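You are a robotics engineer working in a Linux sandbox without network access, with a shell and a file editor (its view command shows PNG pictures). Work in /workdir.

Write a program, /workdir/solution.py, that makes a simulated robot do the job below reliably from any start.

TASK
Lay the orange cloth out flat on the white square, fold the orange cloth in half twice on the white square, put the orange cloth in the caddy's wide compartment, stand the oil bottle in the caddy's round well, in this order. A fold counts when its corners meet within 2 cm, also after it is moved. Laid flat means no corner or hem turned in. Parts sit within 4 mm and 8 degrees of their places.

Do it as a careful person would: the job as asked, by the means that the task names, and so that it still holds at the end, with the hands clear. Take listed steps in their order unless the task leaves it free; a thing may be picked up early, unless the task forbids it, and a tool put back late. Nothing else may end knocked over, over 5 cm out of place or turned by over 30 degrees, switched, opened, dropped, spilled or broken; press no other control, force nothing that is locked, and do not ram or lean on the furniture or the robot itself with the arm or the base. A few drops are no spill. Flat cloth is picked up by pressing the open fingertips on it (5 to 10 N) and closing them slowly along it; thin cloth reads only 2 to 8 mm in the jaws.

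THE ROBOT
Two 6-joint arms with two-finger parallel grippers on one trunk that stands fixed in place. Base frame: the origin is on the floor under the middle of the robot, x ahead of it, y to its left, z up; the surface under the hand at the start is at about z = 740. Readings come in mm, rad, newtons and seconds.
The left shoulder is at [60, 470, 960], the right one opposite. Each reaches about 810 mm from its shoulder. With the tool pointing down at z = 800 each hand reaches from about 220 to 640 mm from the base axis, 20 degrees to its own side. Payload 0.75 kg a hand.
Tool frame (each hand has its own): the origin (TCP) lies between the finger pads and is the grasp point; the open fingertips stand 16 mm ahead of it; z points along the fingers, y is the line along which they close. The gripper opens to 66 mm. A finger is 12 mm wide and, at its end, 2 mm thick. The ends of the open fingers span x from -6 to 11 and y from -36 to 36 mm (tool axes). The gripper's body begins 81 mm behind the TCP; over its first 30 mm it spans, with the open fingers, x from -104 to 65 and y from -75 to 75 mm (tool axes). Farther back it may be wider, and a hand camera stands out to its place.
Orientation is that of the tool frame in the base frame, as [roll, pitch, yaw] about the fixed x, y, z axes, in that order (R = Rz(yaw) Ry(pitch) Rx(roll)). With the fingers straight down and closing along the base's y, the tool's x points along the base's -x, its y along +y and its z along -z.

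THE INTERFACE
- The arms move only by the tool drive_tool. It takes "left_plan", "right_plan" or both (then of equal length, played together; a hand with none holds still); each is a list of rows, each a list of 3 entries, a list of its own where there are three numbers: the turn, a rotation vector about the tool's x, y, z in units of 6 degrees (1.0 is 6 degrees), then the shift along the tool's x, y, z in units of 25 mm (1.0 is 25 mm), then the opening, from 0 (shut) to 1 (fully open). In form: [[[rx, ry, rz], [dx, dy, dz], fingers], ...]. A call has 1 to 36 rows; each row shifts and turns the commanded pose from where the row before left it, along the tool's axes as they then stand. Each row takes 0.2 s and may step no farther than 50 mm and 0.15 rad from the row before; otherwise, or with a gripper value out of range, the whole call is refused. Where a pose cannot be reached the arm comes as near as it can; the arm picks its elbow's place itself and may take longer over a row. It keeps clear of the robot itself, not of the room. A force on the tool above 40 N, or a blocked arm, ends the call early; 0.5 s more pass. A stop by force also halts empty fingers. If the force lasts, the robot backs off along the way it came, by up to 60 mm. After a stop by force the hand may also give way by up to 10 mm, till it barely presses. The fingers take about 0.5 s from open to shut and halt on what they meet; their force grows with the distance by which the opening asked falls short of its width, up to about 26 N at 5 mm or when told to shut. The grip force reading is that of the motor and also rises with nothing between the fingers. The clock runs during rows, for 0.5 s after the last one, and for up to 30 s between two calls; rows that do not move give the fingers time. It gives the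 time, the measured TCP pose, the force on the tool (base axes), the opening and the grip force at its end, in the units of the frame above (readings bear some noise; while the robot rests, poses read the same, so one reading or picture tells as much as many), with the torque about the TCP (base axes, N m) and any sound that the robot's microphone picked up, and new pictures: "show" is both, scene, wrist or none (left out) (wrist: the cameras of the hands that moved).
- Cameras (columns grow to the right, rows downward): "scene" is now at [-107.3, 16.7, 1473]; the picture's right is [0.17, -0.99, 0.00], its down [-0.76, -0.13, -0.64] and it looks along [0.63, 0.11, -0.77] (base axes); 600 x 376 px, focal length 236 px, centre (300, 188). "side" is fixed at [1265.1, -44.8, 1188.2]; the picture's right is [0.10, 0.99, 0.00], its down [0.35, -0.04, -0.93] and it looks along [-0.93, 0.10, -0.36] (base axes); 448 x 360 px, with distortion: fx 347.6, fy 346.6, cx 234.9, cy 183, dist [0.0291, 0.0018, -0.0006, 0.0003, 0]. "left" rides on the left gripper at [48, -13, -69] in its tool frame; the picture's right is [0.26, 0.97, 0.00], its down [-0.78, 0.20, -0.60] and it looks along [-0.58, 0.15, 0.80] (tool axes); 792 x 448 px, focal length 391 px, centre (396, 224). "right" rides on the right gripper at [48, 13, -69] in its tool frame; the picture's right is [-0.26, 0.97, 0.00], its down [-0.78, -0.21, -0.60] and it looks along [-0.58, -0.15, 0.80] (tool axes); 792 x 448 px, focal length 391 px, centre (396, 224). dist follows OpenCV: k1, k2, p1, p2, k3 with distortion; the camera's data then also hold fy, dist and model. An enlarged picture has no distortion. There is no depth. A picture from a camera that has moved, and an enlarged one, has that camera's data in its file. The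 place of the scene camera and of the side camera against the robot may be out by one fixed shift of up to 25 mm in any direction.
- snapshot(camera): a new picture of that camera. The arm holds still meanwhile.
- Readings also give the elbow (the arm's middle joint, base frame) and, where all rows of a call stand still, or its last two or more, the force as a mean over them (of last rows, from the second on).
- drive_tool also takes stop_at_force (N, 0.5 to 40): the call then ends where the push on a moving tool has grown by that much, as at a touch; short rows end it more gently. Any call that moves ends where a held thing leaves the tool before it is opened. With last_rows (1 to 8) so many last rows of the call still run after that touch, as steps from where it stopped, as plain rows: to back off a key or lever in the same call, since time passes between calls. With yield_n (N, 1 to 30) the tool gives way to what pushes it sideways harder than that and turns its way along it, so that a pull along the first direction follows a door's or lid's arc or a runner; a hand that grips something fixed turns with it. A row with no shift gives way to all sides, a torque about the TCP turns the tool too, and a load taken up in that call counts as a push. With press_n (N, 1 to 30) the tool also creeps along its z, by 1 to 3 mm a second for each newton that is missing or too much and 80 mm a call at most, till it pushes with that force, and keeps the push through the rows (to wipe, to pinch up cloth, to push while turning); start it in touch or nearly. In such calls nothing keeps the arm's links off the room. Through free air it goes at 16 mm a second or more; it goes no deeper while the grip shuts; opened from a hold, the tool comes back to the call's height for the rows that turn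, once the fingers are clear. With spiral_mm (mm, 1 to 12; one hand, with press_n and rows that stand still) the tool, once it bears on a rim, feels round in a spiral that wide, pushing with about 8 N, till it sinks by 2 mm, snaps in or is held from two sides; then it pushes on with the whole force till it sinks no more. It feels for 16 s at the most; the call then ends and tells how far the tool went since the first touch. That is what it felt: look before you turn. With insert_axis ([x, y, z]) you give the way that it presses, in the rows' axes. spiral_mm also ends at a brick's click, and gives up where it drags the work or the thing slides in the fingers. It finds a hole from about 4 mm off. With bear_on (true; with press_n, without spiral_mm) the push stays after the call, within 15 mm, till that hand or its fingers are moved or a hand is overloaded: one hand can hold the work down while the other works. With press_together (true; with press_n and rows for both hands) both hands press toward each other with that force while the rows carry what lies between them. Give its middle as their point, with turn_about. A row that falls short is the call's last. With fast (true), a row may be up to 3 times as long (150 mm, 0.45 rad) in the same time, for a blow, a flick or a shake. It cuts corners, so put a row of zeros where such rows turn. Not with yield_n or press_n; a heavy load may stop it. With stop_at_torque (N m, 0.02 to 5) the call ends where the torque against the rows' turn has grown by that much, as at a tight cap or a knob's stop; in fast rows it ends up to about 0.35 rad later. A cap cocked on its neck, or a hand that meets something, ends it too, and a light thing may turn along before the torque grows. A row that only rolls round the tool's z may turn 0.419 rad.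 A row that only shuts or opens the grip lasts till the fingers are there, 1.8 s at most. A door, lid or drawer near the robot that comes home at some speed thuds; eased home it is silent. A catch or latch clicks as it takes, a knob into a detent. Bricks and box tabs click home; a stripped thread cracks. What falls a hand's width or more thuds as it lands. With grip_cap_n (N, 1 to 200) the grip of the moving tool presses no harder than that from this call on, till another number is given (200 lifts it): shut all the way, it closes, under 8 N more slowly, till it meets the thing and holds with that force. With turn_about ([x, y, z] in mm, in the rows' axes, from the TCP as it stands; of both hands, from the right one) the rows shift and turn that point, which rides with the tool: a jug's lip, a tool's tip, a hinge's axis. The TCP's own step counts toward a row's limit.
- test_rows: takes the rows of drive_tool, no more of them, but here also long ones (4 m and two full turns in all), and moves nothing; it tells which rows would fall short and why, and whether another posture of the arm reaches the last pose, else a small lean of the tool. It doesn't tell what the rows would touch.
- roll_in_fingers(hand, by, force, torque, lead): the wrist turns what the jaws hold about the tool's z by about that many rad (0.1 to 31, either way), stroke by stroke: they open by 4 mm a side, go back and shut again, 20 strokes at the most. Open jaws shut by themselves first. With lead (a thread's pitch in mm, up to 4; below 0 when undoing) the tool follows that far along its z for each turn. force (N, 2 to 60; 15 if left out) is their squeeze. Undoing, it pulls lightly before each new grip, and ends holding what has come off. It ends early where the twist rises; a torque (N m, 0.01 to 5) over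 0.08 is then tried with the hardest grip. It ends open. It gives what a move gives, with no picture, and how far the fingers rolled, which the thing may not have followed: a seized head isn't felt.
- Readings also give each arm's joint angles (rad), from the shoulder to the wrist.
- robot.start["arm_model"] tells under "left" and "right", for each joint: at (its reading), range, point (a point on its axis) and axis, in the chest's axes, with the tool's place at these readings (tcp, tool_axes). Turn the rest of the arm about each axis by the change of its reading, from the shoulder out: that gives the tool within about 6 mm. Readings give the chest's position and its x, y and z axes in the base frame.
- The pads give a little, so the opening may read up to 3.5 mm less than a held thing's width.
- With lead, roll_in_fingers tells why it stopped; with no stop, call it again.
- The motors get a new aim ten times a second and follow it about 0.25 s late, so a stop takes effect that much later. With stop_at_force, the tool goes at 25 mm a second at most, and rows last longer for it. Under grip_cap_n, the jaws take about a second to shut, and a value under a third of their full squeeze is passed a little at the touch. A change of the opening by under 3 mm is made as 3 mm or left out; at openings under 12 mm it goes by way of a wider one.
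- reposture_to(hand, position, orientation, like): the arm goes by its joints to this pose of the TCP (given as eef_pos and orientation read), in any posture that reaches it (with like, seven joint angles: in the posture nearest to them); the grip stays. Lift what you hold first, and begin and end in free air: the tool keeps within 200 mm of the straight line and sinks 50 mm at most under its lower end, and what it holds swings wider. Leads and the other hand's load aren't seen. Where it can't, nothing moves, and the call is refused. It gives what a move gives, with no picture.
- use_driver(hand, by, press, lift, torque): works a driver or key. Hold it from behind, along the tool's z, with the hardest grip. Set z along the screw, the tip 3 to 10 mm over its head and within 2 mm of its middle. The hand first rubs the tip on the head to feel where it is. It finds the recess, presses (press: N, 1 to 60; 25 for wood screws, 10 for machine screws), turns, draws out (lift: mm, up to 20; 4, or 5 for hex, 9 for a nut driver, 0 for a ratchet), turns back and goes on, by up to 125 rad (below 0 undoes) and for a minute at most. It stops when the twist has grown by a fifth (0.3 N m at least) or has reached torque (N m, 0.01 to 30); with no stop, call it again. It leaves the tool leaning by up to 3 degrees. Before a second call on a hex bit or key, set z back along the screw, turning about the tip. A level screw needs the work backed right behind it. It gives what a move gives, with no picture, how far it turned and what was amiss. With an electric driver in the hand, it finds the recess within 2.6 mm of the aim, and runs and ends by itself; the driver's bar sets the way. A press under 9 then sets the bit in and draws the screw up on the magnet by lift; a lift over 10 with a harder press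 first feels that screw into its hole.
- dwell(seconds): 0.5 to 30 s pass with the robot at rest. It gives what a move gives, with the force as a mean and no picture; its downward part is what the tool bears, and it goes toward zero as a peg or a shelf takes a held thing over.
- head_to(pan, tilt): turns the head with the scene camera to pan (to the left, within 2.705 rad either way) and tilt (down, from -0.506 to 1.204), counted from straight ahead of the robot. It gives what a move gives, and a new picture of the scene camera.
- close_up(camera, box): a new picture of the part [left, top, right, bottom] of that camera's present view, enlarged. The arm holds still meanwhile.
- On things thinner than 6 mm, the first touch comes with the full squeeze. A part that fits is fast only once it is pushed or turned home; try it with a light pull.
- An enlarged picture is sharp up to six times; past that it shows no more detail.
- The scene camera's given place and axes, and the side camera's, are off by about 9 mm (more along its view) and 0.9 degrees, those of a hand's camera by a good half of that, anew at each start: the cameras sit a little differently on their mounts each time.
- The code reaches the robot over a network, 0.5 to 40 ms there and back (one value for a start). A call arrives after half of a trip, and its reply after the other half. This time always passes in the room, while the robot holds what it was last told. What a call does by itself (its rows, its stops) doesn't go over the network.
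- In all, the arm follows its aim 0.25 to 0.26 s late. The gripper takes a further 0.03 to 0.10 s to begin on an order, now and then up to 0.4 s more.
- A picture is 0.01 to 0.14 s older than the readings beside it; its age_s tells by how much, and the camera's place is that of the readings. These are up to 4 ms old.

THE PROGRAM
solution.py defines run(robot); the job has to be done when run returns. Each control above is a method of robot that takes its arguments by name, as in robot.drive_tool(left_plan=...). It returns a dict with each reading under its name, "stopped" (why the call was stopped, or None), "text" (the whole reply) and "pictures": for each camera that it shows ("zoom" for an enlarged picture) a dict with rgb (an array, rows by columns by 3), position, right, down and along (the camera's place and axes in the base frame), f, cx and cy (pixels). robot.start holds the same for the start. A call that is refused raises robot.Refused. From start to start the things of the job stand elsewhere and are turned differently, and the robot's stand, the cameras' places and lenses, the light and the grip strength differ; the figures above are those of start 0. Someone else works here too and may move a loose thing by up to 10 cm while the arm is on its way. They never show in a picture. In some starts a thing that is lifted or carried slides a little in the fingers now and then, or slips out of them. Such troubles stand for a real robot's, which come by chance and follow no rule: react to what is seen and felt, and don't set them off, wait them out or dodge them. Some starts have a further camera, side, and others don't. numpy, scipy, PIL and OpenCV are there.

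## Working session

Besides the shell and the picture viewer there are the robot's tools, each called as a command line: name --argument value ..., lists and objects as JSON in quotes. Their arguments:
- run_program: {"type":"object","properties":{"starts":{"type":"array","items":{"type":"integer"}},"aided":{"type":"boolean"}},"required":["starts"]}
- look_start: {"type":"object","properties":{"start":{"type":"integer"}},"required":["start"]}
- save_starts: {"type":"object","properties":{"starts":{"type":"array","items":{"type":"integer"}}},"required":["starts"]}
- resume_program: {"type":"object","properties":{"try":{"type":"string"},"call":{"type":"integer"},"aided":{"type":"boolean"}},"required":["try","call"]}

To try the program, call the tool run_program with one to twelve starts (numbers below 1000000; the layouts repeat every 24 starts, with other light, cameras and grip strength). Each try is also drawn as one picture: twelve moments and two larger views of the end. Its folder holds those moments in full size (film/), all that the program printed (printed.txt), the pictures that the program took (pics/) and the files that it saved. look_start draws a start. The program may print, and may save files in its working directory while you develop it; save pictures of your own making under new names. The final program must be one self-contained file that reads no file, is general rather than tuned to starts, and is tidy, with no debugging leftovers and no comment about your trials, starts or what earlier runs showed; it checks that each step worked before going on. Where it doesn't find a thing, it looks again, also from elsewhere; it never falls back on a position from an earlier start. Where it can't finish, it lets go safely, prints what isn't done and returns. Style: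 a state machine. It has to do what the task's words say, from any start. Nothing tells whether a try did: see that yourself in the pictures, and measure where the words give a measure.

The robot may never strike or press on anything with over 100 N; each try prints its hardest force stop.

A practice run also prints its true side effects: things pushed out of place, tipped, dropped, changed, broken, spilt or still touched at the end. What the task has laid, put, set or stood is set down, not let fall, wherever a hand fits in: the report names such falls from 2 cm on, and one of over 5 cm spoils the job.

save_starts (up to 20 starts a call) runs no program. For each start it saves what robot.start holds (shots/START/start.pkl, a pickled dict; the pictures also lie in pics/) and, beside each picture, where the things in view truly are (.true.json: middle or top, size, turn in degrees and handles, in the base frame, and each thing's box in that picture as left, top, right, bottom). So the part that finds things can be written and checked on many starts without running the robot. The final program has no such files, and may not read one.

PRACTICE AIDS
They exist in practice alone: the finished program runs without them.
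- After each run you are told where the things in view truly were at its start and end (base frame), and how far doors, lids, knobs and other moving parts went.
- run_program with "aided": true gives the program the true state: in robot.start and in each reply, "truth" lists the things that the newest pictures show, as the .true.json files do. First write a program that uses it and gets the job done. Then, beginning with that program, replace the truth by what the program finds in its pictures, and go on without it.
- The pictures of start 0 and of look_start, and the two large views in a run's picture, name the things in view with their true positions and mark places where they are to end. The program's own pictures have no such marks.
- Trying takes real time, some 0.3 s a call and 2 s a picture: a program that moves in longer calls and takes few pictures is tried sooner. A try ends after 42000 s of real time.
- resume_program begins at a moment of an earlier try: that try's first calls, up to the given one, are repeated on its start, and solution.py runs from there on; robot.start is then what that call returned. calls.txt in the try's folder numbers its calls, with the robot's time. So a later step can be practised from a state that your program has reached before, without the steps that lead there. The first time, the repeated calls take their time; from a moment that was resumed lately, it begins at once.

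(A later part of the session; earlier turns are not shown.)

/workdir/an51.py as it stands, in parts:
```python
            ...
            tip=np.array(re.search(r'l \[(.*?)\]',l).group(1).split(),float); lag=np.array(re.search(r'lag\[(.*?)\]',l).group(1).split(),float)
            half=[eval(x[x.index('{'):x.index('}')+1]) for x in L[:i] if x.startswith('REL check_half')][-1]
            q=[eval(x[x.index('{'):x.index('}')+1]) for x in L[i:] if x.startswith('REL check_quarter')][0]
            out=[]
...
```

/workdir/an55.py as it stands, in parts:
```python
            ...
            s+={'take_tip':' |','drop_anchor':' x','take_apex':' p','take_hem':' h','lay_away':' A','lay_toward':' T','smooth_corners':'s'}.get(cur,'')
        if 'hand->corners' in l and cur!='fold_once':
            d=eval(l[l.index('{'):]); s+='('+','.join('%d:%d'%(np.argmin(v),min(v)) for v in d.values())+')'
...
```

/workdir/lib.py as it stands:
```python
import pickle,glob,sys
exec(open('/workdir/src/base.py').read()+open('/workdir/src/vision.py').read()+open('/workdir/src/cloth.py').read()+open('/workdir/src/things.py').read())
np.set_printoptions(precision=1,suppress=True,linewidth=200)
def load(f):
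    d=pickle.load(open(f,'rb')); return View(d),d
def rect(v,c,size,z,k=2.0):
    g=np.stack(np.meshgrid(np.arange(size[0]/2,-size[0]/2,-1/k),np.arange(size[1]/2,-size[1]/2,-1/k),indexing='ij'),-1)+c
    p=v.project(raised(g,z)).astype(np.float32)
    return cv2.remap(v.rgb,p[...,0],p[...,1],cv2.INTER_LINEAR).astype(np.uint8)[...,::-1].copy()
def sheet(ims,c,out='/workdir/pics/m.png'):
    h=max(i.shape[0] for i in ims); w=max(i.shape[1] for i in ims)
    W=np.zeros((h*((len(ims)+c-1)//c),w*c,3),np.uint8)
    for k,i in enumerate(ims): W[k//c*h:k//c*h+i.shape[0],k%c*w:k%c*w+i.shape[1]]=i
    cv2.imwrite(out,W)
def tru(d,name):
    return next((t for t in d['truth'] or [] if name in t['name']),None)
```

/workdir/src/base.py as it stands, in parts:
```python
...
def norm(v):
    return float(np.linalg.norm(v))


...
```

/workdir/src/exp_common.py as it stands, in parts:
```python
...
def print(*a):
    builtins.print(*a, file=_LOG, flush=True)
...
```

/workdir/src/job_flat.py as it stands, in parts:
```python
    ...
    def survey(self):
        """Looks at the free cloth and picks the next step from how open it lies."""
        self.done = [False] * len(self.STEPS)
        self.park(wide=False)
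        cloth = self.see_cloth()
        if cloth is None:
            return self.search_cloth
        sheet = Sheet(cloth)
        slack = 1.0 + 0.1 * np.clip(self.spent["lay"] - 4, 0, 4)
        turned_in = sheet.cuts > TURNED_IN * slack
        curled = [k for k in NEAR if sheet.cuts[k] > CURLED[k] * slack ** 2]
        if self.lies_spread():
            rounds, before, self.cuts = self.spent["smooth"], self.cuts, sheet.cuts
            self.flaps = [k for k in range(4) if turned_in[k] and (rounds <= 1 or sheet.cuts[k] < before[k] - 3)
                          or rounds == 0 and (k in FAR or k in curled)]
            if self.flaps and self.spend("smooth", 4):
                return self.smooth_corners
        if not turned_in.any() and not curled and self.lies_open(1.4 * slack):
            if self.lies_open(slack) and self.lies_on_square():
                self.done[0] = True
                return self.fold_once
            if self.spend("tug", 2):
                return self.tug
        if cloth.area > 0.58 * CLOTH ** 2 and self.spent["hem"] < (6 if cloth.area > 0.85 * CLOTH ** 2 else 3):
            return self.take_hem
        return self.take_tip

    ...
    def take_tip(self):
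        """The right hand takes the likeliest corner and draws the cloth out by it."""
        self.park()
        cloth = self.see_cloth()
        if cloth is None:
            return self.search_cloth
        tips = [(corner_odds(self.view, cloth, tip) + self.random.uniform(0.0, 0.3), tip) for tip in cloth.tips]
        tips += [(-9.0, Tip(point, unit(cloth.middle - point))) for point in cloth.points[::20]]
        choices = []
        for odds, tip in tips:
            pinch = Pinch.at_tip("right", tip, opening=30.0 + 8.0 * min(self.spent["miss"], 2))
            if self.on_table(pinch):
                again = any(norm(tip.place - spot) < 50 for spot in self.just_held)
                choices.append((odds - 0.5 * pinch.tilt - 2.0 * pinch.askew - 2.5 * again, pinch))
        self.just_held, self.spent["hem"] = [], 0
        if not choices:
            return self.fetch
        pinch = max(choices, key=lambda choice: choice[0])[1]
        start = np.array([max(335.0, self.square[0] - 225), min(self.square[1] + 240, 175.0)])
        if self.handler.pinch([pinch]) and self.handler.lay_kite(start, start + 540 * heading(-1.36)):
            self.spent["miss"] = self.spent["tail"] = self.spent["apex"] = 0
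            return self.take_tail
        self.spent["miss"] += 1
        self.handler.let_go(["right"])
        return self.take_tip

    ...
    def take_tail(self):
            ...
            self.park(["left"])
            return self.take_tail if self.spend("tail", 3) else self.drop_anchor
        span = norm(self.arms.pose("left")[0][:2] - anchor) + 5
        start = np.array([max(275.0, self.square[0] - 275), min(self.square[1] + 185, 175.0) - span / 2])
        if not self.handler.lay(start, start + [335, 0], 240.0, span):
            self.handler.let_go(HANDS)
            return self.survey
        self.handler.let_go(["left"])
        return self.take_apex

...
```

View /workdir/pics/m.png

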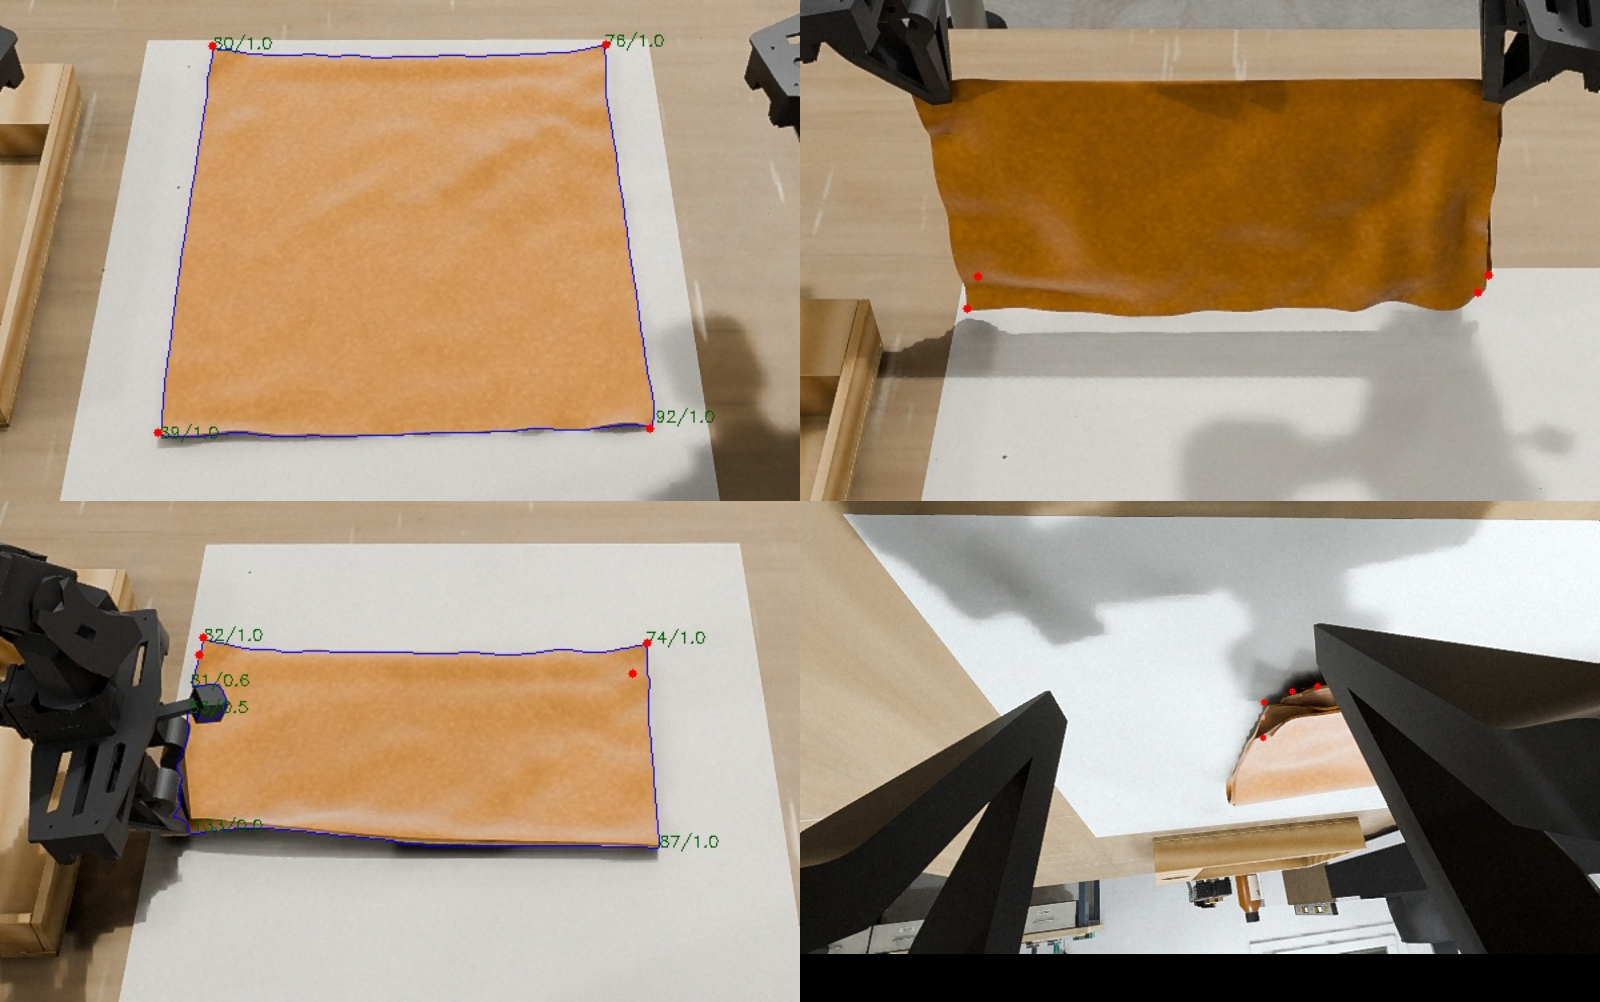

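```bash
cd /workdir; cat > an56.py <<'P'
# an56.py RUNS: why a spread cloth was laid again
from lib import *
import re
for run in sys.argv[1:]:
  for D in sorted(glob.glob(f'runs/{run}_start*/')):
    L=open(D+'log.txt').read().split('\n'); sh=None; n=0
    for l in L:
        m=re.match(r'LOOK \d+ survey area ([\d.]+) (\[\[.*\]\]) \(([\d.]+)',l)
        if m: area=float(m.group(1)); C=np.array(eval(m.group(2))); op=float(m.group(3)); sh=None
        if 'sheet sides' in l: sh=l
        if l.startswith('## lay_'): n+=1
        if l.startswith(('## take_hem','## fold_once')) and sh and area>.9:
            g=lambda k: np.array(re.search(k+r' \[(.*?)\]',sh).group(1).split(),float)
            r=np.argsort(C[:,1])[:2]; q=np.argsort(C[:,1])[2:]; r=r[np.argsort(C[r,0])]; q=q[np.argsort(C[q,0])]; ids=[r[0],r[1],q[1],q[0]]
            print(D[5:8],D[14:-1],n,'FOLD' if 'fold' in l else 'hem ','a%.2f/%.2f'%(area,op),'cuts',g('cuts').round().astype(int).tolist(),'z',(C[ids,2]-741).tolist(),'sides',g('sides').round().astype(int).tolist(),'wav%d'%g('wav').max(),'mid',g('mid').round().astype(int).tolist())
            sh=None
P
python3 an56.py 057 050
```

```text
057 24 2 hem  a1.00/0.97 cuts [8, 1, 0, 4] z [9, 7, 10, 6] sides [302, 286, 311, 289] wav3 mid [10, -12]
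057 24 3 FOLD a1.01/0.99 cuts [3, 10, 2, 2] z [0, 0, 0, 0] sides [317, 288, 319, 294] wav3 mid [21, -19]
057 25 1 hem  a1.00/0.97 cuts [4, 12, 1, 13] z [5, 0, 3, 0] sides [297, 302, 279, 309] wav6 mid [-35, 5]
057 25 2 hem  a1.01/0.98 cuts [6, 4, 1, 2] z [6, 0, 11, 0] sides [285, 309, 291, 310] wav4 mid [-6, 2]
057 25 3 FOLD a1.01/0.97 cuts [3, 8, 0, 2] z [1, 0, 10, 0] sides [293, 303, 285, 312] wav6 mid [-7, -7]
057 26 2 FOLD a1.04/0.99 cuts [3, 0, 4, 2] z [5, 9, 0, 0] sides [314, 296, 309, 292] wav3 mid [-22, -16]
057 27 1 FOLD a1.02/0.99 cuts [0, 4, 2, 2] z [3, 0, 0, 0] sides [292, 308, 290, 314] wav2 mid [-22, -4]
057 28 2 FOLD a1.01/0.99 cuts [3, -1, 3, 3] z [0, 11, 0, 1] sides [311, 287, 311, 294] wav1 mid [-4, -11]
057 32 1 FOLD a1.02/0.97 cuts [5, 1, 7, 1] z [5, 11, 0, 0] sides [316, 292, 310, 292] wav3 mid [24, -7]
057 33 4 hem  a1.01/0.98 cuts [1, 3, 4, 8] z [0, 12, 0, 9] sides [314, 284, 308, 294] wav3 mid [-93, -10]
057 34 1 hem  a0.92/0.90 cuts [9, 2, 2, 3] z [8, 0, 0, 4] sides [263, 296, 320, 271] wav13 mid [-119, -22]
057 34 2 hem  a1.01/0.98 cuts [5, 7, 3, 15] z [8, 12, 0, 15] sides [306, 290, 317, 291] wav2 mid [-114, -16]
057 34 3 hem  a1.01/0.97 cuts [5, 1, 3, 13] z [7, 11, 0, 15] sides [313, 288, 301, 291] wav4 mid [-112, -17]
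057 34 4 hem  a1.02/0.97 cuts [4, 4, 4, 5] z [6, 0, 0, 9] sides [314, 285, 316, 297] wav5 mid [-115, -4]
057 34 5 hem  a1.03/1.00 cuts [4, 4, 2, 9] z [7, 0, 0, 14] sides [316, 293, 313, 292] wav2 mid [-18, -12]
057 34 6 FOLD a1.03/1.00 cuts [2, 2, 6, 2] z [4, 0, 0, 6] sides [312, 294, 319, 295] wav2 mid [-18, -11]
057 36 2 hem  a1.01/0.98 cuts [7, 2, 1, 7] z [10, 8, 0, 12] sides [315, 286, 304, 293] wav2 mid [-132, 0]
057 36 3 FOLD a1.03/1.00 cuts [2, 2, 2, 2] z [0, 0, 0, 7] sides [313, 295, 315, 292] wav2 mid [-24, -7]
057 37 1 hem  a1.01/0.98 cuts [10, 1, 3, 4] z [13, 12, 0, 0] sides [319, 285, 309, 296] wav3 mid [-86, -6]
057 37 2 FOLD a1.01/0.98 cuts [2, -1, 0, 4] z [0, 6, 7, 0] sides [314, 285, 306, 292] wav2 mid [-16, -8]
057 45 2 hem  a0.98/0.95 cuts [1, 2, 4, 5] z [0, 0, 0, 12] sides [299, 281, 303, 289] wav2 mid [34, 5]
057 45 3 hem  a0.97/0.95 cuts [1, 2, 2, 3] z [0, 8, 0, 7] sides [313, 283, 303, 291] wav4 mid [42, -1]
057 45 3 hem  a0.97/0.96 cuts [2, 2, 2, 8] z [0, 8, 0, 10] sides [309, 285, 301, 282] wav3 mid [43, -2]
057 45 4 hem  a0.97/0.94 cuts [3, 2, 1, 2] z [0, 7, 0, 0] sides [315, 281, 299, 285] wav4 mid [38, -2]
057 45 5 FOLD a1.01/0.98 cuts [2, 1, 0, 2] z [0, 9, 11, 9] sides [311, 290, 308, 297] wav3 mid [22, -8]
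057 47 1 hem  a0.98/0.94 cuts [6, 0, 1, 3] z [14, 2, 4, 0] sides [270, 304, 302, 303] wav6 mid [-126, -3]
057 47 2 FOLD a1.02/0.98 cuts [1, 3, -1, 0] z [0, 0, 15, 0] sides [289, 312, 297, 310] wav2 mid [-23, -17]
050 29 1 hem  a0.92/0.89 cuts [12, 2, 3, 5] z [9, 12, 6, 3] sides [281, 296, 308, 287] wav17 mid [-42, -33]
050 29 2 hem  a1.00/0.96 cuts [1, 2, 6, 7] z [0, 2, 0, 10] sides [305, 284, 302, 291] wav3 mid [-30, -20]
050 29 3 FOLD a1.00/0.97 cuts [3, 0, 4, 3] z [4, 10, 0, 4] sides [302, 280, 306, 290] wav4 mid [-12, -19]
050 30 2 hem  a1.00/0.97 cuts [13, 4, 2, 4] z [16, 4, 7, 5] sides [315, 290, 314, 290] wav2 mid [-41, -21]
050 30 3 FOLD a1.03/1.00 cuts [1, 4, 3, 0] z [1, 0, 0, 5] sides [318, 293, 310, 292] wav3 mid [-18, -18]
050 31 1 hem  a0.93/0.90 cuts [1, 3, 2, 4] z [0, 0, 0, 5] sides [261, 279, 316, 296] wav4 mid [7, -29]
050 31 2 FOLD a1.00/0.99 cuts [1, 2, 4, 2] z [5, 1, 0, 7] sides [307, 292, 310, 284] wav2 mid [-18, -9]
050 33 1 hem  a0.98/0.95 cuts [7, 1, 3, 4] z [4, 0, 0, 0] sides [281, 312, 286, 305] wav3 mid [-110, -10]
050 33 1 hem  a1.00/0.96 cuts [6, 1, 3, 4] z [5, 0, 0, 0] sides [287, 312, 284, 304] wav3 mid [-120, -2]
050 33 1 hem  a0.99/0.96 cuts [7, 1, 3, 5] z [5, 0, 0, 0] sides [287, 312, 276, 300] wav4 mid [-128, 10]
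050 33 1 hem  a1.00/0.97 cuts [7, 1, 3, 5] z [5, 0, 0, 4] sides [287, 313, 286, 309] wav3 mid [-133, 15]
050 33 1 hem  a1.00/0.97 cuts [7, 1, 4, 14] z [5, 0, 0, 3] sides [287, 310, 288, 308] wav3 mid [-135, 18]
050 33 1 hem  a1.00/0.97 cuts [7, 1, 6, 14] z [5, 0, 0, 4] sides [286, 312, 285, 311] wav2 mid [-136, 18]
050 34 1 hem  a0.94/0.91 cuts [3, 4, 0, 1] z [0, 0, 0, 0] sides [261, 299, 286, 285] wav10 mid [-120, -16]
050 34 2 FOLD a1.02/0.98 cuts [4, 2, -2, 0] z [8, 2, 9, 0] sides [300, 311, 289, 307] wav4 mid [-22, -4]
050 35 1 FOLD a1.02/1.00 cuts [2, 3, 1, 3] z [0, 0, 2, 5] sides [311, 296, 312, 292] wav3 mid [-19, 20]
050 36 1 hem  a0.98/0.96 cuts [3, 5, 14, 4] z [2, 0, 0, 0] sides [274, 300, 299, 299] wav6 mid [-162, -9]
050 36 2 hem  a1.00/0.98 cuts [6, 6, 0, 8] z [12, 0, 5, 15] sides [286, 302, 287, 309] wav2 mid [-143, 7]
050 36 3 hem  a1.02/0.99 cuts [5, 2, 9, 0] z [7, 0, 5, 0] sides [289, 305, 305, 305] wav4 mid [-36, 2]
050 36 4 hem  a1.01/0.97 cuts [1, 3, 4, 7] z [6, 1, 0, 6] sides [283, 300, 298, 314] wav3 mid [-41, -10]
050 36 5 FOLD a1.01/0.98 cuts [3, 2, 8, 3] z [5, 0, 3, 4] sides [283, 308, 293, 308] wav2 mid [-23, 6]
050 38 1 FOLD a1.03/1.00 cuts [2, 0, 4, 2] z [0, 9, 0, 0] sides [316, 296, 316, 293] wav2 mid [-21, -17]
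050 39 1 hem  a0.99/0.96 cuts [10, 0, 2, 0] z [0, 0, 4, 0] sides [285, 305, 292, 308] wav3 mid [18, -6]
050 39 2 FOLD a1.02/0.99 cuts [0, 3, 0, 1] z [2, 15, 12, 0] sides [296, 309, 286, 313] wav4 mid [37, -16]
050 44 2 hem  a0.92/0.89 cuts [6, 5, 0, 4] z [0, 0, 12, 0] sides [254, 292, 323, 284] wav4 mid [-96, -43]
050 44 2 hem  a0.91/0.87 cuts [3, 4, 0, 4] z [0, 0, 13, 0] sides [244, 281, 314, 283] wav6 mid [-94, -42]
050 44 3 hem  a1.00/0.97 cuts [6, 2, 1, 3] z [10, 8, 1, 0] sides [301, 283, 314, 290] wav5 mid [-92, -38]
050 44 4 hem  a1.01/0.98 cuts [7, 4, 1, 5] z [0, 0, 8, 2] sides [303, 287, 317, 288] wav3 mid [-34, -26]
050 44 5 FOLD a1.02/1.00 cuts [3, 2, 1, 2] z [0, 17, 5, 0] sides [313, 285, 318, 295] wav2 mid [-24, -23]
050 45 2 hem  a1.02/0.98 cuts [3, 2, 0, 5] z [9, 8, 10, 12] sides [296, 310, 291, 316] wav2 mid [20, -6]
050 45 2 hem  a0.99/0.96 cuts [16, 1, 0, 3] z [19, 8, 10, 0] sides [281, 310, 281, 304] wav6 mid [19, -3]
050 45 3 hem  a1.00/0.97 cuts [5, 5, 1, 3] z [6, 0, 7, 0] sides [296, 306, 288, 311] wav3 mid [33, -16]
050 45 4 hem  a1.00/0.97 cuts [6, 4, -1, 2] z [14, 0, 9, 0] sides [288, 305, 279, 315] wav2 mid [41, -2]
050 46 2 FOLD a1.01/0.99 cuts [0, 1, -1, 3] z [0, 3, 12, 0] sides [290, 304, 293, 310] wav3 mid [-42, -8]
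```

```bash
cd /workdir; cat src/cloth.py
```

```text
# ---------------------------------------------------------------- the cloth's outline

def fitted_line(points):
    direction, point = cv2.fitLine(points.astype(np.float32), cv2.DIST_HUBER, 2, 0.01, 0.01).reshape(2, 2).astype(float)
    return point, direction


def crossing(first, second, least=0.5):
    """Where two lines (point, direction) cross, or None if they are nearly parallel."""
    (p, a), (q, b) = first, second
    return p + a * cross2(q - p, b) / cross2(a, b) if abs(cross2(a, b)) > least else None


class Outline:
    """The cloth's silhouette on the table, counter-clockwise in steps of 2 mm, with its tips."""

    STEP = 2.0

    def __init__(self, points):
        if np.sum(cross2(points, np.roll(points, -1, 0))) < 0:
            points = points[::-1]
        closed = np.vstack([points, points[:1]])
        run = np.concatenate([[0], np.cumsum(np.linalg.norm(np.diff(closed, axis=0), axis=1))])
        marks = np.arange(0, run[-1], self.STEP)
        self.points = np.column_stack([np.interp(marks, run, closed[:, k]) for k in (0, 1)])
        self.contour = self.points.astype(np.float32)
        moments = cv2.moments(self.contour)
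        self.area = moments["m00"]
        self.middle = np.array([moments["m10"], moments["m01"]]) / max(self.area, 1.0)
        self.tips = self.find_tips()

    def depth(self, point):
        """How far inside the outline a point lies."""
        return cv2.pointPolygonTest(self.contour, (float(point[0]), float(point[1])), True)

    def edge_from(self, index, way):
        """A point on the edge that leaves this place, the edge's direction and how far it runs straight."""
        ahead = self.points[(index + way * np.arange(min(170, len(self.points) // 2))) % len(self.points)]
        run = 10
        while run < len(ahead) - 1:
            chord = unit(ahead[run + 1] - ahead[2])
            if np.abs(cross2(ahead[2:run + 1] - ahead[2], chord)).max() > 2.5 + 0.02 * run:
                break
            run += 1
        part = ahead[3:int(np.clip(0.7 * run, 10, 25))]
        direction = np.linalg.svd(part - part.mean(0))[2][0]
        return part.mean(0), direction * np.sign(direction @ (part[-1] - part[0])), run * self.STEP

    def find_tips(self):
        if len(self.points) < 60:
            return []
        before, after = self.points - np.roll(self.points, 8, 0), np.roll(self.points, -8, 0) - self.points
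        bend = np.arctan2(cross2(before, after), np.sum(before * after, 1))
        bend = ndimage.gaussian_filter1d(bend, 1.0, mode="wrap")
        tips = []
        for index in np.flatnonzero((bend == ndimage.maximum_filter1d(bend, 13, mode="wrap")) & (bend > 0.4)):
            (p, a, run_a), (q, b, run_b) = self.edge_from(index, 1), self.edge_from(index, -1)
            angle = np.arctan2(cross2(a, b), a @ b) % (2 * np.pi)
            place = self.points[index]
            if 0.3 < angle < 2.6:
                meeting = p + a * cross2(q - p, b) / cross2(a, b)
                place = place + (meeting - place) * min(1.0, 4.0 / (norm(meeting - place) + 1e-9))
                tips.append(Tip(place, turned(a, angle / 2), angle, (run_a, run_b), norm(meeting - self.points[index])))
        return tips

    def corner_near(self, place):
        """Where the edges beside a corner would meet if nothing were turned in."""
        index = int(np.argmin(np.linalg.norm(self.points - place, axis=1)))
        corner = crossing(*(fitted_line(self.points[(index + way * np.arange(15, 45)) % len(self.points)]) for way in (1, -1)))
        return corner if corner is not None and norm(corner - place) < 25 else place

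    def cut_at(self, corner, inward):
        """How deep a corner is cut off: by the gap to where it should be, and by how blunt it is."""
        near = self.points[np.linalg.norm(self.points - corner, axis=1) < 90] - corner
        if len(near) < 5:
            return 90.0, 90.0
        along, across = near @ inward, cross2(inward, near)
        return along.min(), np.ptp(across[along < along.min() + 7]) / 2 - 6

    def farthest(self, scores):
        """The tip at the point with the highest score, or a blunt stand-in for one."""
        place = self.points[np.argmax(scores)]
        near = [tip for tip in self.tips if norm(tip.place - place) < 14]
        return max(near, key=lambda tip: tip.cornerness) if near else Tip(place, unit(self.middle - place))


class Sheet:
    """An outline taken as four-sided. Corners run near right, far right, far left, near left."""

    def __init__(self, outline):
        points = outline.points
        box = cv2.boxPoints(cv2.minAreaRect(outline.contour))
        yaw = wrapped(bearing(box[1] - box[0]), np.pi / 2)
        scores = [points @ heading(yaw + (k - 1.5) * np.pi / 2) for k in range(4)]
        self.tips = [outline.farthest(score) for score in scores]
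        ends = [int(np.argmax(score)) for score in scores]
        lines, self.waviness = [], []
        for first, last in zip(ends, ends[1:] + ends[:1]):
            side = np.roll(points, -first, 0)[:max((last - first) % len(points), 6)]
            side = side[len(side) // 6:-(len(side) // 6)]
            lines.append(fitted_line(side))
            self.waviness.append(float(np.abs(cross2(side - lines[-1][0], lines[-1][1])).max()))
        frame = [crossing(line, before) for line, before in zip(lines, lines[-1:] + lines[:-1])]
        frame = np.array([points[end] if corner is None else corner for corner, end in zip(frame, ends)])
        self.fill = outline.area / max(cv2.contourArea(frame.astype(np.float32)), 1.0)
        self.corners = np.array([outline.corner_near(corner) for corner in frame])
        edges = np.roll(self.corners, -1, 0) - self.corners
        self.sides = np.linalg.norm(edges, axis=1)
        self.inward = [unit(unit(ahead) - unit(behind)) for ahead, behind in zip(edges, np.roll(edges, 1, 0))]
        self.skews = np.abs(np.sum(edges * np.roll(edges, 1, 0), 1)) / (self.sides * np.roll(self.sides, 1) + 1e-9)
        self.gaps, bluntness = np.array([outline.cut_at(*pair) for pair in zip(self.corners, self.inward)]).T
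        self.cuts = np.maximum(bluntness, self.gaps - 3.5)
        self.middle = self.corners.mean(0)
        self.yaw = bearing(edges[0] - edges[2] + turned(edges[1] - edges[3], -np.pi / 2))


class Tip:
    """A convex bend of the outline."""

    def __init__(self, place, inward, angle=2.4, runs=(0, 0), bluntness=10.0):
        self.place, self.inward, self.angle = place, inward, angle
        # Where a fold crosses a hem the outline is obtuse, so a sharper tip is likely one of the cloth's corners.
        self.cornerness = float(np.interp(np.degrees(angle), [20, 45, 80, 96, 110], [0.5, 0.75, 1.0, 1.0, 0.05])
                                * np.interp(min(runs), [20, 45], [0.6, 1.0])
                                * np.interp(bluntness * np.sin(angle / 2), [3, 10], [1.0, 0.5]))


def corner_odds(view, outline, tip):
    """The log odds that a tip of crumpled cloth is a corner: it is sharp, sticks out and lies too flat to cast a shadow.

    Tips on the far side are often just the crests of folds.
    """
    light = np.log(view.rgb[..., 0] + 6)
    beside = np.array([tip.place + run * turned(tip.inward, way * tip.angle / 2) + 3.5 * turned(tip.inward, way * (tip.angle + np.pi) / 2)
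                       for run in range(2, 26, 2) for way in (1, -1)])
    close, clear = (sample(light, view.project(raised(points, TABLE)))
                    for points in (beside, beside + 1.2 * (beside - tip.place - 10 * tip.inward)))
    shadow = np.clip(np.median(clear) - np.percentile(close, 20), 0.0, 0.6)
    prominence = norm(tip.place - outline.middle) / np.linalg.norm(outline.points - outline.middle, axis=1).max()
    return (1.75 * prominence + tip.inward @ [1.6, -1.0] - 5.7 * max(tip.angle - 1.66, 0.0)
            + 0.57 * outline.depth(tip.place) - 3.2 * shadow)


def orange_outline(view, square, z=TABLE + 1.5, left_limit=SQUARE / 2 + 28):
    """The largest orange patch on the table to the right of the caddy, or None."""
    rgb = cv2.GaussianBlur(view.rgb, (0, 0), 0.7)
    pixels = np.stack(np.indices(rgb.shape[:2])[::-1], -1)
    offset = view.on_plane(pixels, z) - square
    table = (offset[..., 0] > -TABLE_FRONT - 12) & (offset[..., 0] < 380) & (offset[..., 1] > -TABLE_RIGHT - 5) & (offset[..., 1] < left_limit)
    logs = np.log(rgb + 6)
    red, yellow, light = logs[..., 0] - logs[..., 1], logs[..., 0] - logs[..., 2], logs[..., 0]
    from_square = np.abs(offset).max(-1) - SQUARE / 2
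    bare = table & (from_square > 10) & view.clear_of_stand(pixels)
    if bare.sum() < 500:
        return None
    bare &= np.abs(yellow - np.percentile(yellow[bare], 35)) < 0.12
    red, yellow, light = (value - np.median(value[bare]) for value in (red, yellow, light))
    orange = np.maximum(red / 0.075, yellow / 0.26)
    core = table & (orange > 1.3) & (light > -0.3)
    if core.sum() < 100:
        return None
    shadow = np.interp(-light, [0.15, 0.5, 1.0], [0.0, 1.8, 4.0])
    level = np.median(orange[core])
    mask = table & (orange > np.where(from_square < -2, 0.12 * level - 0.3 + 0.5 * shadow, min(1.0, 0.38 * level) + shadow))
    mask = cv2.morphologyEx(mask.astype(np.uint8), cv2.MORPH_CLOSE, np.ones((3, 3)))
    labels, count = ndimage.label(cv2.morphologyEx(mask, cv2.MORPH_OPEN, np.ones((2, 2)), anchor=(0, 0)))
    if not count:
        return None
    patch = labels == 1 + np.argmax(np.bincount(labels[core], minlength=count + 1)[1:])
    patch = (ndimage.binary_dilation(patch, iterations=2) & (mask > 0)).astype(np.uint8)
    patch = cv2.morphologyEx(patch, cv2.MORPH_CLOSE, cv2.getStructuringElement(cv2.MORPH_ELLIPSE, (13, 13)))
    contour = max(cv2.findContours(patch, cv2.RETR_EXTERNAL, cv2.CHAIN_APPROX_NONE)[0], key=len)
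    points = view.on_plane(ndimage.gaussian_filter1d(contour[:, 0].astype(float), 1.0, axis=0, mode="wrap"), z)
    if len(points) < 60:
        return None
    outline = Outline(points)
    return outline if outline.area > 0.08 * CLOTH ** 2 else None
```

```bash
cd /workdir; cat > an57.py <<'P'
# an57.py RUNS: effect of scoop + stow on the corners
from lib import *
import re
for run in sys.argv[1:]:
  for D in sorted(glob.glob(f'runs/{run}_start*/')):
    T=open(D+'log.txt').read(); L=T.split('\n')
    R=[(l.split()[1],eval(re.search(r'\{.*\}',l).group(0)),int(l.split()[-1])) for l in L if l.startswith('REL')]
    q=[r for r in R if r[0]=='check_quarter']; s=[r for r in R if r[0]=='check_stowed']
    if not q or not s: continue
    sc=[l for l in L if 'scoop<' in l]; w=[l.split(' w')[-1] for l in sc if float(l.split(' w')[-1])<20]
    lag=re.search(r'lag\[(.*?)\]',sc[-3]).group(1).split(); lag2=re.search(r'lag\[(.*?)\]',sc[-2]).group(1).split()
    top=[float(re.search(r', ([\d.]+)\) real',l).group(1)) for l in L if re.match(r'LOOK \d+ check_quarter',l)][-1]
    S=eval(re.search(r"'square': (\[.*?\])",T).group(1))
    print(run,D[14:-1],int(round(S[0],-1)),q[0][2],q[-1][2],s[0][2],{k:(np.array(s[0][1][k])-q[-1][1][k]).tolist() for k in ('Tr','Tl','Bl')},'w',w,'lag',lag,lag2[2],'top',top)
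P
python3 an57.py 050 056 057 | tr -d "'"
```

```text
050 29 490 14 14 14 {Tr: [1, 0, -1], Tl: [-1, -3, 2], Bl: [1, -1, 0]} w [3.9] lag [-0.3, 1.1, 0.] -2.5 top 762.0
050 30 500 23 23 26 {Tr: [-11, -3, 2], Tl: [-3, -4, 9], Bl: [-4, -7, 7]} w [3.4] lag [-3.8, 1.6, 1.] -0.4 top 764.0
050 31 440 14 14 10 {Tr: [0, 1, 0], Tl: [0, -4, 0], Bl: [-1, -1, 1]} w [5.5] lag [0.9, 1.5, -0.3] -2.4 top 767.0
050 35 500 13 13 10 {Tr: [-4, -6, 1], Tl: [-3, 0, 1], Bl: [-3, -2, 0]} w [3.0, 3.0, 3.0, 2.9, 3.2] lag [1.7, 2.8, -0.3] -4.1 top 761.0
050 38 500 14 14 17 {Tr: [-3, -4, 0], Tl: [-1, -4, 1], Bl: [0, -1, 0]} w [8.5] lag [2.6, 2.6, -0.1] -2.1 top 762.0
050 39 400 17 17 20 {Tr: [-4, -2, 2], Tl: [-1, -12, -3], Bl: [-7, -8, -6]} w [3.6] lag [5.6, 6.3, -0.3] -4.2 top 761.0
050 44 550 13 13 12 {Tr: [3, 1, -1], Tl: [0, -2, -1], Bl: [0, -4, -1]} w [2.6, 3.0, 3.3] lag [-0.3, 1.3, 1.2] -1.1 top 758.0
050 46 500 16 16 10 {Tr: [0, -3, -1], Tl: [-1, -3, -1], Bl: [-2, -10, -2]} w [2.5, 3.1] lag [5.1, 3.6, -0.1] -2.4 top 759.0
056 24 450 84 84 36 {Tr: [-1, -4, 2], Tl: [-6, -68, -20], Bl: [3, -77, -3]} w [2.9] lag [1.6, 0., 0.1] -2.1 top 776.0
056 25 490 29 29 42 {Tr: [2, 2, 0], Tl: [1, 1, 0], Bl: [6, 14, 5]} w [2.9] lag [2.4, 2.4, 0.] -4.8 top 759.0
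056 26 550 12 12 52 {Tr: [1, -1, 0], Tl: [-1, -4, 0], Bl: [0, 43, 6]} w [3.2] lag [0.2, -0., 0.3] -2.9 top 759.0
056 27 500 18 18 10 {Tr: [-1, -1, 0], Tl: [1, 1, 1], Bl: [-1, -7, 0]} w [5.5] lag [0.6, 3.2, -0.3] -3. top 764.0
056 28 450 24 24 19 {Tr: [-1, -1, -1], Tl: [-4, -6, 0], Bl: [1, -3, -4]} w [3.6] lag [1.5, 2.8, -0.1] -2.5 top 764.0
056 33 550 24 24 25 {Tr: [0, 1, -2], Tl: [0, -2, 1], Bl: [1, -2, 1]} w [2.8] lag [-1., 2.3, 2.] -1.2 top 769.0
056 34 600 24 24 22 {Tr: [1, 0, -2], Tl: [1, -3, 1], Bl: [3, -1, -1]} w [5.5] lag [-0.6, -1., 0.2] -3. top 758.0
056 36 600 30 30 24 {Tr: [-2, -3, 0], Tl: [0, 0, 0], Bl: [3, -7, 0]} w [8.0] lag [-1.9, 1.8, -0.2] -2.4 top 762.0
056 37 550 23 23 29 {Tr: [-3, 2, 5], Tl: [-5, 7, 0], Bl: [-4, 7, 0]} w [2.2] lag [1.3, 2.2, 0.3] -2.4 top 764.0
056 45 400 7 7 9 {Tr: [4, 2, 2], Tl: [2, -1, 3], Bl: [2, 1, 3]} w [4.2] lag [-0.4, 0.2, 0.1] -2.5 top 760.0
056 47 590 7 7 9 {Tr: [-1, -1, 0], Tl: [2, -6, -1], Bl: [1, -2, 0]} w [7.8] lag [4.8, 5.2, 0.3] -4.1 top 757.0
057 24 450 17 17 15 {Tr: [-2, -3, 0], Tl: [-1, -2, 1], Bl: [-2, -6, 1]} w [4.0] lag [0.6, 2.3, -0.6] -2. top 761.0
057 25 490 11 11 12 {Tr: [1, -2, 0], Tl: [-1, 0, 1], Bl: [-4, -3, 0]} w [4.0] lag [-1.3, -0.3, 0.2] -2.8 top 758.0
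057 26 550 16 16 16 {Tr: [-2, -2, 1], Tl: [0, 0, 0], Bl: [-2, -5, 1]} w [4.9] lag [3.2, 1.9, -0.] -2.9 top 764.0
057 27 500 6 8 9 {Tr: [-1, -2, 0], Tl: [1, 2, 1], Bl: [0, 0, 1]} w [3.1, 3.1, 5.1] lag [0.5, 0.5, 0.2] -2.5 top 753.0
057 28 450 14 13 13 {Tr: [2, -1, 0], Tl: [2, -1, 2], Bl: [-2, -5, 2]} w [2.9, 1.9, 3.6] lag [-1.4, 4.3, 0.2] 0.8 top 762.0
057 32 400 11 11 11 {Tr: [0, -1, -1], Tl: [0, -2, 1], Bl: [1, 1, -1]} w [4.9] lag [0.2, -0.2, 0.3] -2.1 top 757.0
057 34 600 17 17 17 {Tr: [0, 0, 0], Tl: [0, -4, 1], Bl: [5, 4, 1]} w [9.2] lag [4.4, 5.6, -0.4] -3.7 top 755.0
057 36 600 13 15 12 {Tr: [0, -4, 2], Tl: [2, -4, 1], Bl: [1, -8, 1]} w [2.0, 0.0, 3.4, 2.5, 0.0, 3.9] lag [0.1, 0.3, -0.2] -2.5 top 755.0
057 37 550 14 14 9 {Tr: [1, 0, 0], Tl: [2, 2, 1], Bl: [-1, -2, 1]} w [5.4] lag [6.4, 7.4, -0.3] -4.7 top 762.0
057 45 400 31 32 26 {Tr: [-4, 10, 1], Tl: [-5, 5, -6], Bl: [-6, 1, -3]} w [2.6, 3.2, 1.9, 3.5] lag [-0.2, 2.1, -0.1] -2.8 top 763.0
057 47 590 11 11 23 {Tr: [0, 1, 0], Tl: [8, 10, 2], Bl: [10, 12, 2]} w [4.0] lag [5.2, 5.3, 0.1] -5.1 top 758.0
```

```bash
cd /workdir; cat > an58.py <<'P'
# an58.py RUNS: each corner lay: were true corners held (mm), result area, pinch counts per corner at the fold
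from lib import *
import re
for run in sys.argv[1:]:
  for D in sorted(glob.glob(f'runs/{run}_start*/')):
    L=open(D+'log.txt').read().split('\n'); out=[]; st=''; cnt=np.zeros(4,int); C=None; pend=None; ids=None
    for l in L:
        if l.startswith('##'): st=l.split()[1]
        m=re.match(r'LOOK \d+ (\w+) (?:area ([\d.]+)|None) (\[\[.*\]\]) \(([\d.]+)',l)
        if m:
            C=np.array(eval(m.group(3)))
            if pend and m.group(1)=='survey': out.append(pend+'>%d'%(100*float(m.group(4)))); pend=None
        if 'PINCH' in l and st in('take_tip','take_apex','take_hem','take_tail'):
            for p in eval(l.split('PINCH')[1]):
                d=np.linalg.norm(C[:,:2]-p[1],axis=1)
                if p[3] is not False and p[3]<16: cnt[d.argmin()]+=1
        if 'hand->corners' in l and st.startswith('lay_'):
            h=eval(l.split('corners')[1]); pend=st[4].upper()+''.join('%s%d'%('abcd'[np.argmin(h[k])],min(h[k])) for k in ('left','right'))
        if l.startswith('## fold_once') and ids is None:
            r=np.argsort(C[:,1])[:2]; q=np.argsort(C[:,1])[2:]; r=r[np.argsort(C[r,0])]; q=q[np.argsort(C[q,0])]; ids=[r[0],r[1],q[1],q[0]]; out.append('| Br,Tr,Tl,Bl x%s'%cnt[ids].tolist())
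        if l.startswith('REL check_half'):
            r=eval(re.search(r'\{.*\}',l).group(0)); out.append('strip %s %s'%(r['Tr'],(np.array(r['Tl'])-r['Bl']).tolist()))
        if l.startswith('REL check_quarter') and 'q' not in out[-1][:1]: out.append('q'+l.split()[-1])
    print(run,D[14:-1],' '.join(out).replace(', ',','))
P
python3 an58.py 045 050 056 057
```

```text
045 24 Tc7d5>87 Tb5a16>97 Ab18a4>99 Ac8d10>99 Ab11a4>100 | Br,Tr,Tl,Bl x[2,3,4,2] strip [-5,-5,16] [12,-5,3] q22
045 25 Ta17b4>99 Aa19b9>98 | Br,Tr,Tl,Bl x[0,2,2,1] strip [0,4,8] [6,2,-1] q15
045 26 Ta4d18>90 Tb12c3>99 Ab13c10>100 | Br,Tr,Tl,Bl x[1,3,3,1] strip [3,-2,3] [6,-1,6] q13
045 27 Ta62b18>63 Td11c36>86 Ta11b22>98 Aa11b14>99 | Br,Tr,Tl,Bl x[0,2,3,1] strip [5,5,5] [6,4,0] q14
045 28 Ta10d6>70 Ab7a14>99 Tb13a17>98 | Br,Tr,Tl,Bl x[3,1,0,2] strip [13,7,-5] [1,5,8] q44
045 32 Ta4d1>81 Ab11a9>99 Ac13d10>98 Ab19a6>100 | Br,Tr,Tl,Bl x[2,3,2,1] strip [11,-5,17] [-7,-10,18] q23
045 37 Ta8b3>56 Tb19a17>100 Ab19a9>99 Ac6d16>99 | Br,Tr,Tl,Bl x[3,2,1,4] strip [3,4,0] [9,1,2] q17
045 40 Ta12b18>61 Ad10a11>99 | Br,Tr,Tl,Bl x[1,2,1,0] strip [5,-2,1] [5,-2,1] q10
045 41 Td7c16>95 Ad12c10>98 | Br,Tr,Tl,Bl x[1,2,2,0] strip [7,-6,1] [5,-9,8] q15
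045 42 Tb21a23>62 Ac3b6>96 | Br,Tr,Tl,Bl x[2,2,1,1] strip [4,7,7] [4,6,5] q24
045 43 Tc7d15>83 Ab9c7>99 | Br,Tr,Tl,Bl x[1,2,1,0] strip [6,6,3] [0,0,4] q19
045 47 Tb8c23>77 Ab19c24>83 Aa13d6>99 | Br,Tr,Tl,Bl x[3,1,1,2] strip [3,5,10] [3,0,2] q16
050 29 Tc5d15>89 Tb11a19>97 Ab23a7>98 | Br,Tr,Tl,Bl x[0,2,3,1] strip [0,0,14] [6,-3,0] q14
050 30 Td7c15>81 Ta5b3>98 Td8c24>99 | Br,Tr,Tl,Bl x[2,2,3,2] strip [4,3,-2] [7,10,2] q23
050 31 Td4c39>92 Ta19b5>99 | Br,Tr,Tl,Bl x[2,0,1,1] strip [6,-5,3] [5,-3,0] q14
050 33 Ta11d6>92
050 34 Ta10d28>91 Aa4d11>98 | Br,Tr,Tl,Bl x[0,2,2,0] strip [-1,-1,6] [3,-4,9] q26
050 35 Ta10b4>98 | Br,Tr,Tl,Bl x[1,0,0,1] strip [10,2,-1] [6,5,3] q13
050 36 Tc1b43>97 Td14a12>99 Ad12a19>100 Ac4b9>99 Ad8a15>99 | Br,Tr,Tl,Bl x[2,3,4,2] strip [6,-1,4] [-5,-7,5] q24
050 38 Tb6a20>100 | Br,Tr,Tl,Bl x[1,0,0,2] strip [1,6,11] [12,1,2] q14
050 39 Ta5d3>97 Aa6d10>100 | Br,Tr,Tl,Bl x[0,2,7,1] strip [-4,8,16] [3,-5,13] q17
050 44 Ta10b16>87 Td21c4>98 Ad5c15>100 Aa5b10>100 | Br,Tr,Tl,Bl x[5,2,2,5] strip [-10,9,20] [6,-4,2] q13
050 45 Tb13a5>77 Ac3b8>99 Tc6b16>98 Ac5b4>98
050 46 Td134b14>71 Tb5c9>99 | Br,Tr,Tl,Bl x[1,0,0,3] strip [3,2,3] [10,0,5] q16
056 24 Ad10c22>84 Ab42c20>84 Aa1d15>97 | Br,Tr,Tl,Bl x[1,2,2,1] strip [4,6,4] [29,19,2] q84
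056 25 Ad27a17>97 Ac17b14>99 | Br,Tr,Tl,Bl x[2,1,1,1] strip [2,11,4] [-15,12,14] q29
056 26 Aa9b6>65 Aa26d9>85 Ac16d10>98 Ab18b273>47 Aa24b23>67 Aa27d8>91 Ab13c8>98 | Br,Tr,Tl,Bl x[3,2,2,2] strip [4,-4,3] [-1,-3,14] q12
056 27 Aa4b11>87 Ta14b4>99 Aa5b20>99 | Br,Tr,Tl,Bl x[0,3,3,0] strip [0,2,2] [13,2,16] q18
056 28 Aa7d4>81 Aa8b7>97 Ad6c10>98 | Br,Tr,Tl,Bl x[2,1,2,3] strip [8,-3,5] [4,-12,19] q24
056 32 Ac40d7>45 Ac5b1>97 Tc7b12>96 Ac11b3>97
056 33 Ab8c1>97 Aa17d13>91 Ab12c4>98 | Br,Tr,Tl,Bl x[3,3,3,1] strip [2,17,17] [3,-2,0] q24
056 34 Ac24d14>79 Ac17b29>98 Ad6a20>100 Ac10b19>99 Ad7a10>98 Td9a8>99 Ad4a21>100 | Br,Tr,Tl,Bl x[2,4,5,3] strip [21,-7,8] [-1,-6,16] q24
056 36 Ac7b4>99 Ad5a14>100 Ac6b7>100 | Br,Tr,Tl,Bl x[1,2,2,1] strip [6,2,2] [4,2,3] q30
056 37 Ad274d3>30 Ad6c2>97 Td11c7>91 Ad13c5>95 Aa14b21>97 | Br,Tr,Tl,Bl x[4,3,1,4] strip [-7,14,19] [8,7,-4] q23
056 45 Ac8d8>99 Ab11a8>99 Ac5d16>100 Ab13a1>97 | Br,Tr,Tl,Bl x[2,2,3,2] strip [-1,-2,9] [2,-6,4] q7
056 47 Ab19c6>94 Aa8d7>99 Ab2c17>99 Aa2d8>98 Ab3c5>100 | Br,Tr,Tl,Bl x[2,4,3,2] strip [3,1,2] [-1,-4,8] q7
057 24 Ta7d4>72 Ab8a7>98 Ac12d9>100 | Br,Tr,Tl,Bl x[2,2,1,3] strip [5,5,0] [6,4,4] q17
057 25 Td15a8>98 Ad4a14>99 Ac7b9>98 | Br,Tr,Tl,Bl x[2,1,1,3] strip [2,7,1] [9,1,11] q11
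057 26 Ta24b5>74 Td9c11>98 | Br,Tr,Tl,Bl x[1,1,1,1] strip [1,6,10] [3,1,0] q16
057 27 Tc10b12>98 | Br,Tr,Tl,Bl x[1,0,1,1] strip [7,6,0] [6,1,2] q6
057 28 Tc6d1>87 Tb9a14>100 | Br,Tr,Tl,Bl x[1,1,1,1] strip [2,0,9] [4,4,2] q14
057 32 Tc5d1>96 | Br,Tr,Tl,Bl x[3,0,1,1] strip [1,1,14] [3,-11,-2] q11
057 33 Td285d6>36 Tc11b5>49 Ta24b14>79 Td11c19>99 Ad17d263>42
057 34 Ta17b8>90 Td8c6>98 Ta11b19>100 Aa26b12>100 Ad19c11>100 | Br,Tr,Tl,Bl x[4,2,2,4] strip [2,-4,1] [3,-5,0] q17
057 36 Ta19b5>85 Td9c4>99 Ad13c18>100 | Br,Tr,Tl,Bl x[1,2,2,1] strip [9,-1,2] [2,2,1] q13
057 37 Tc9d9>99 Ac6d8>99 | Br,Tr,Tl,Bl x[0,2,2,1] strip [1,-1,6] [3,3,8] q14
057 45 Td11c40>62 Ta8b10>97 Aa20b4>96 Ad9c4>96 | Br,Tr,Tl,Bl x[4,3,4,2] strip [19,-10,8] [3,-4,14] q31
057 47 Tb17c9>96 Ab7c17>99 | Br,Tr,Tl,Bl x[0,3,2,0] strip [3,-4,2] [-2,-9,15] q11
```

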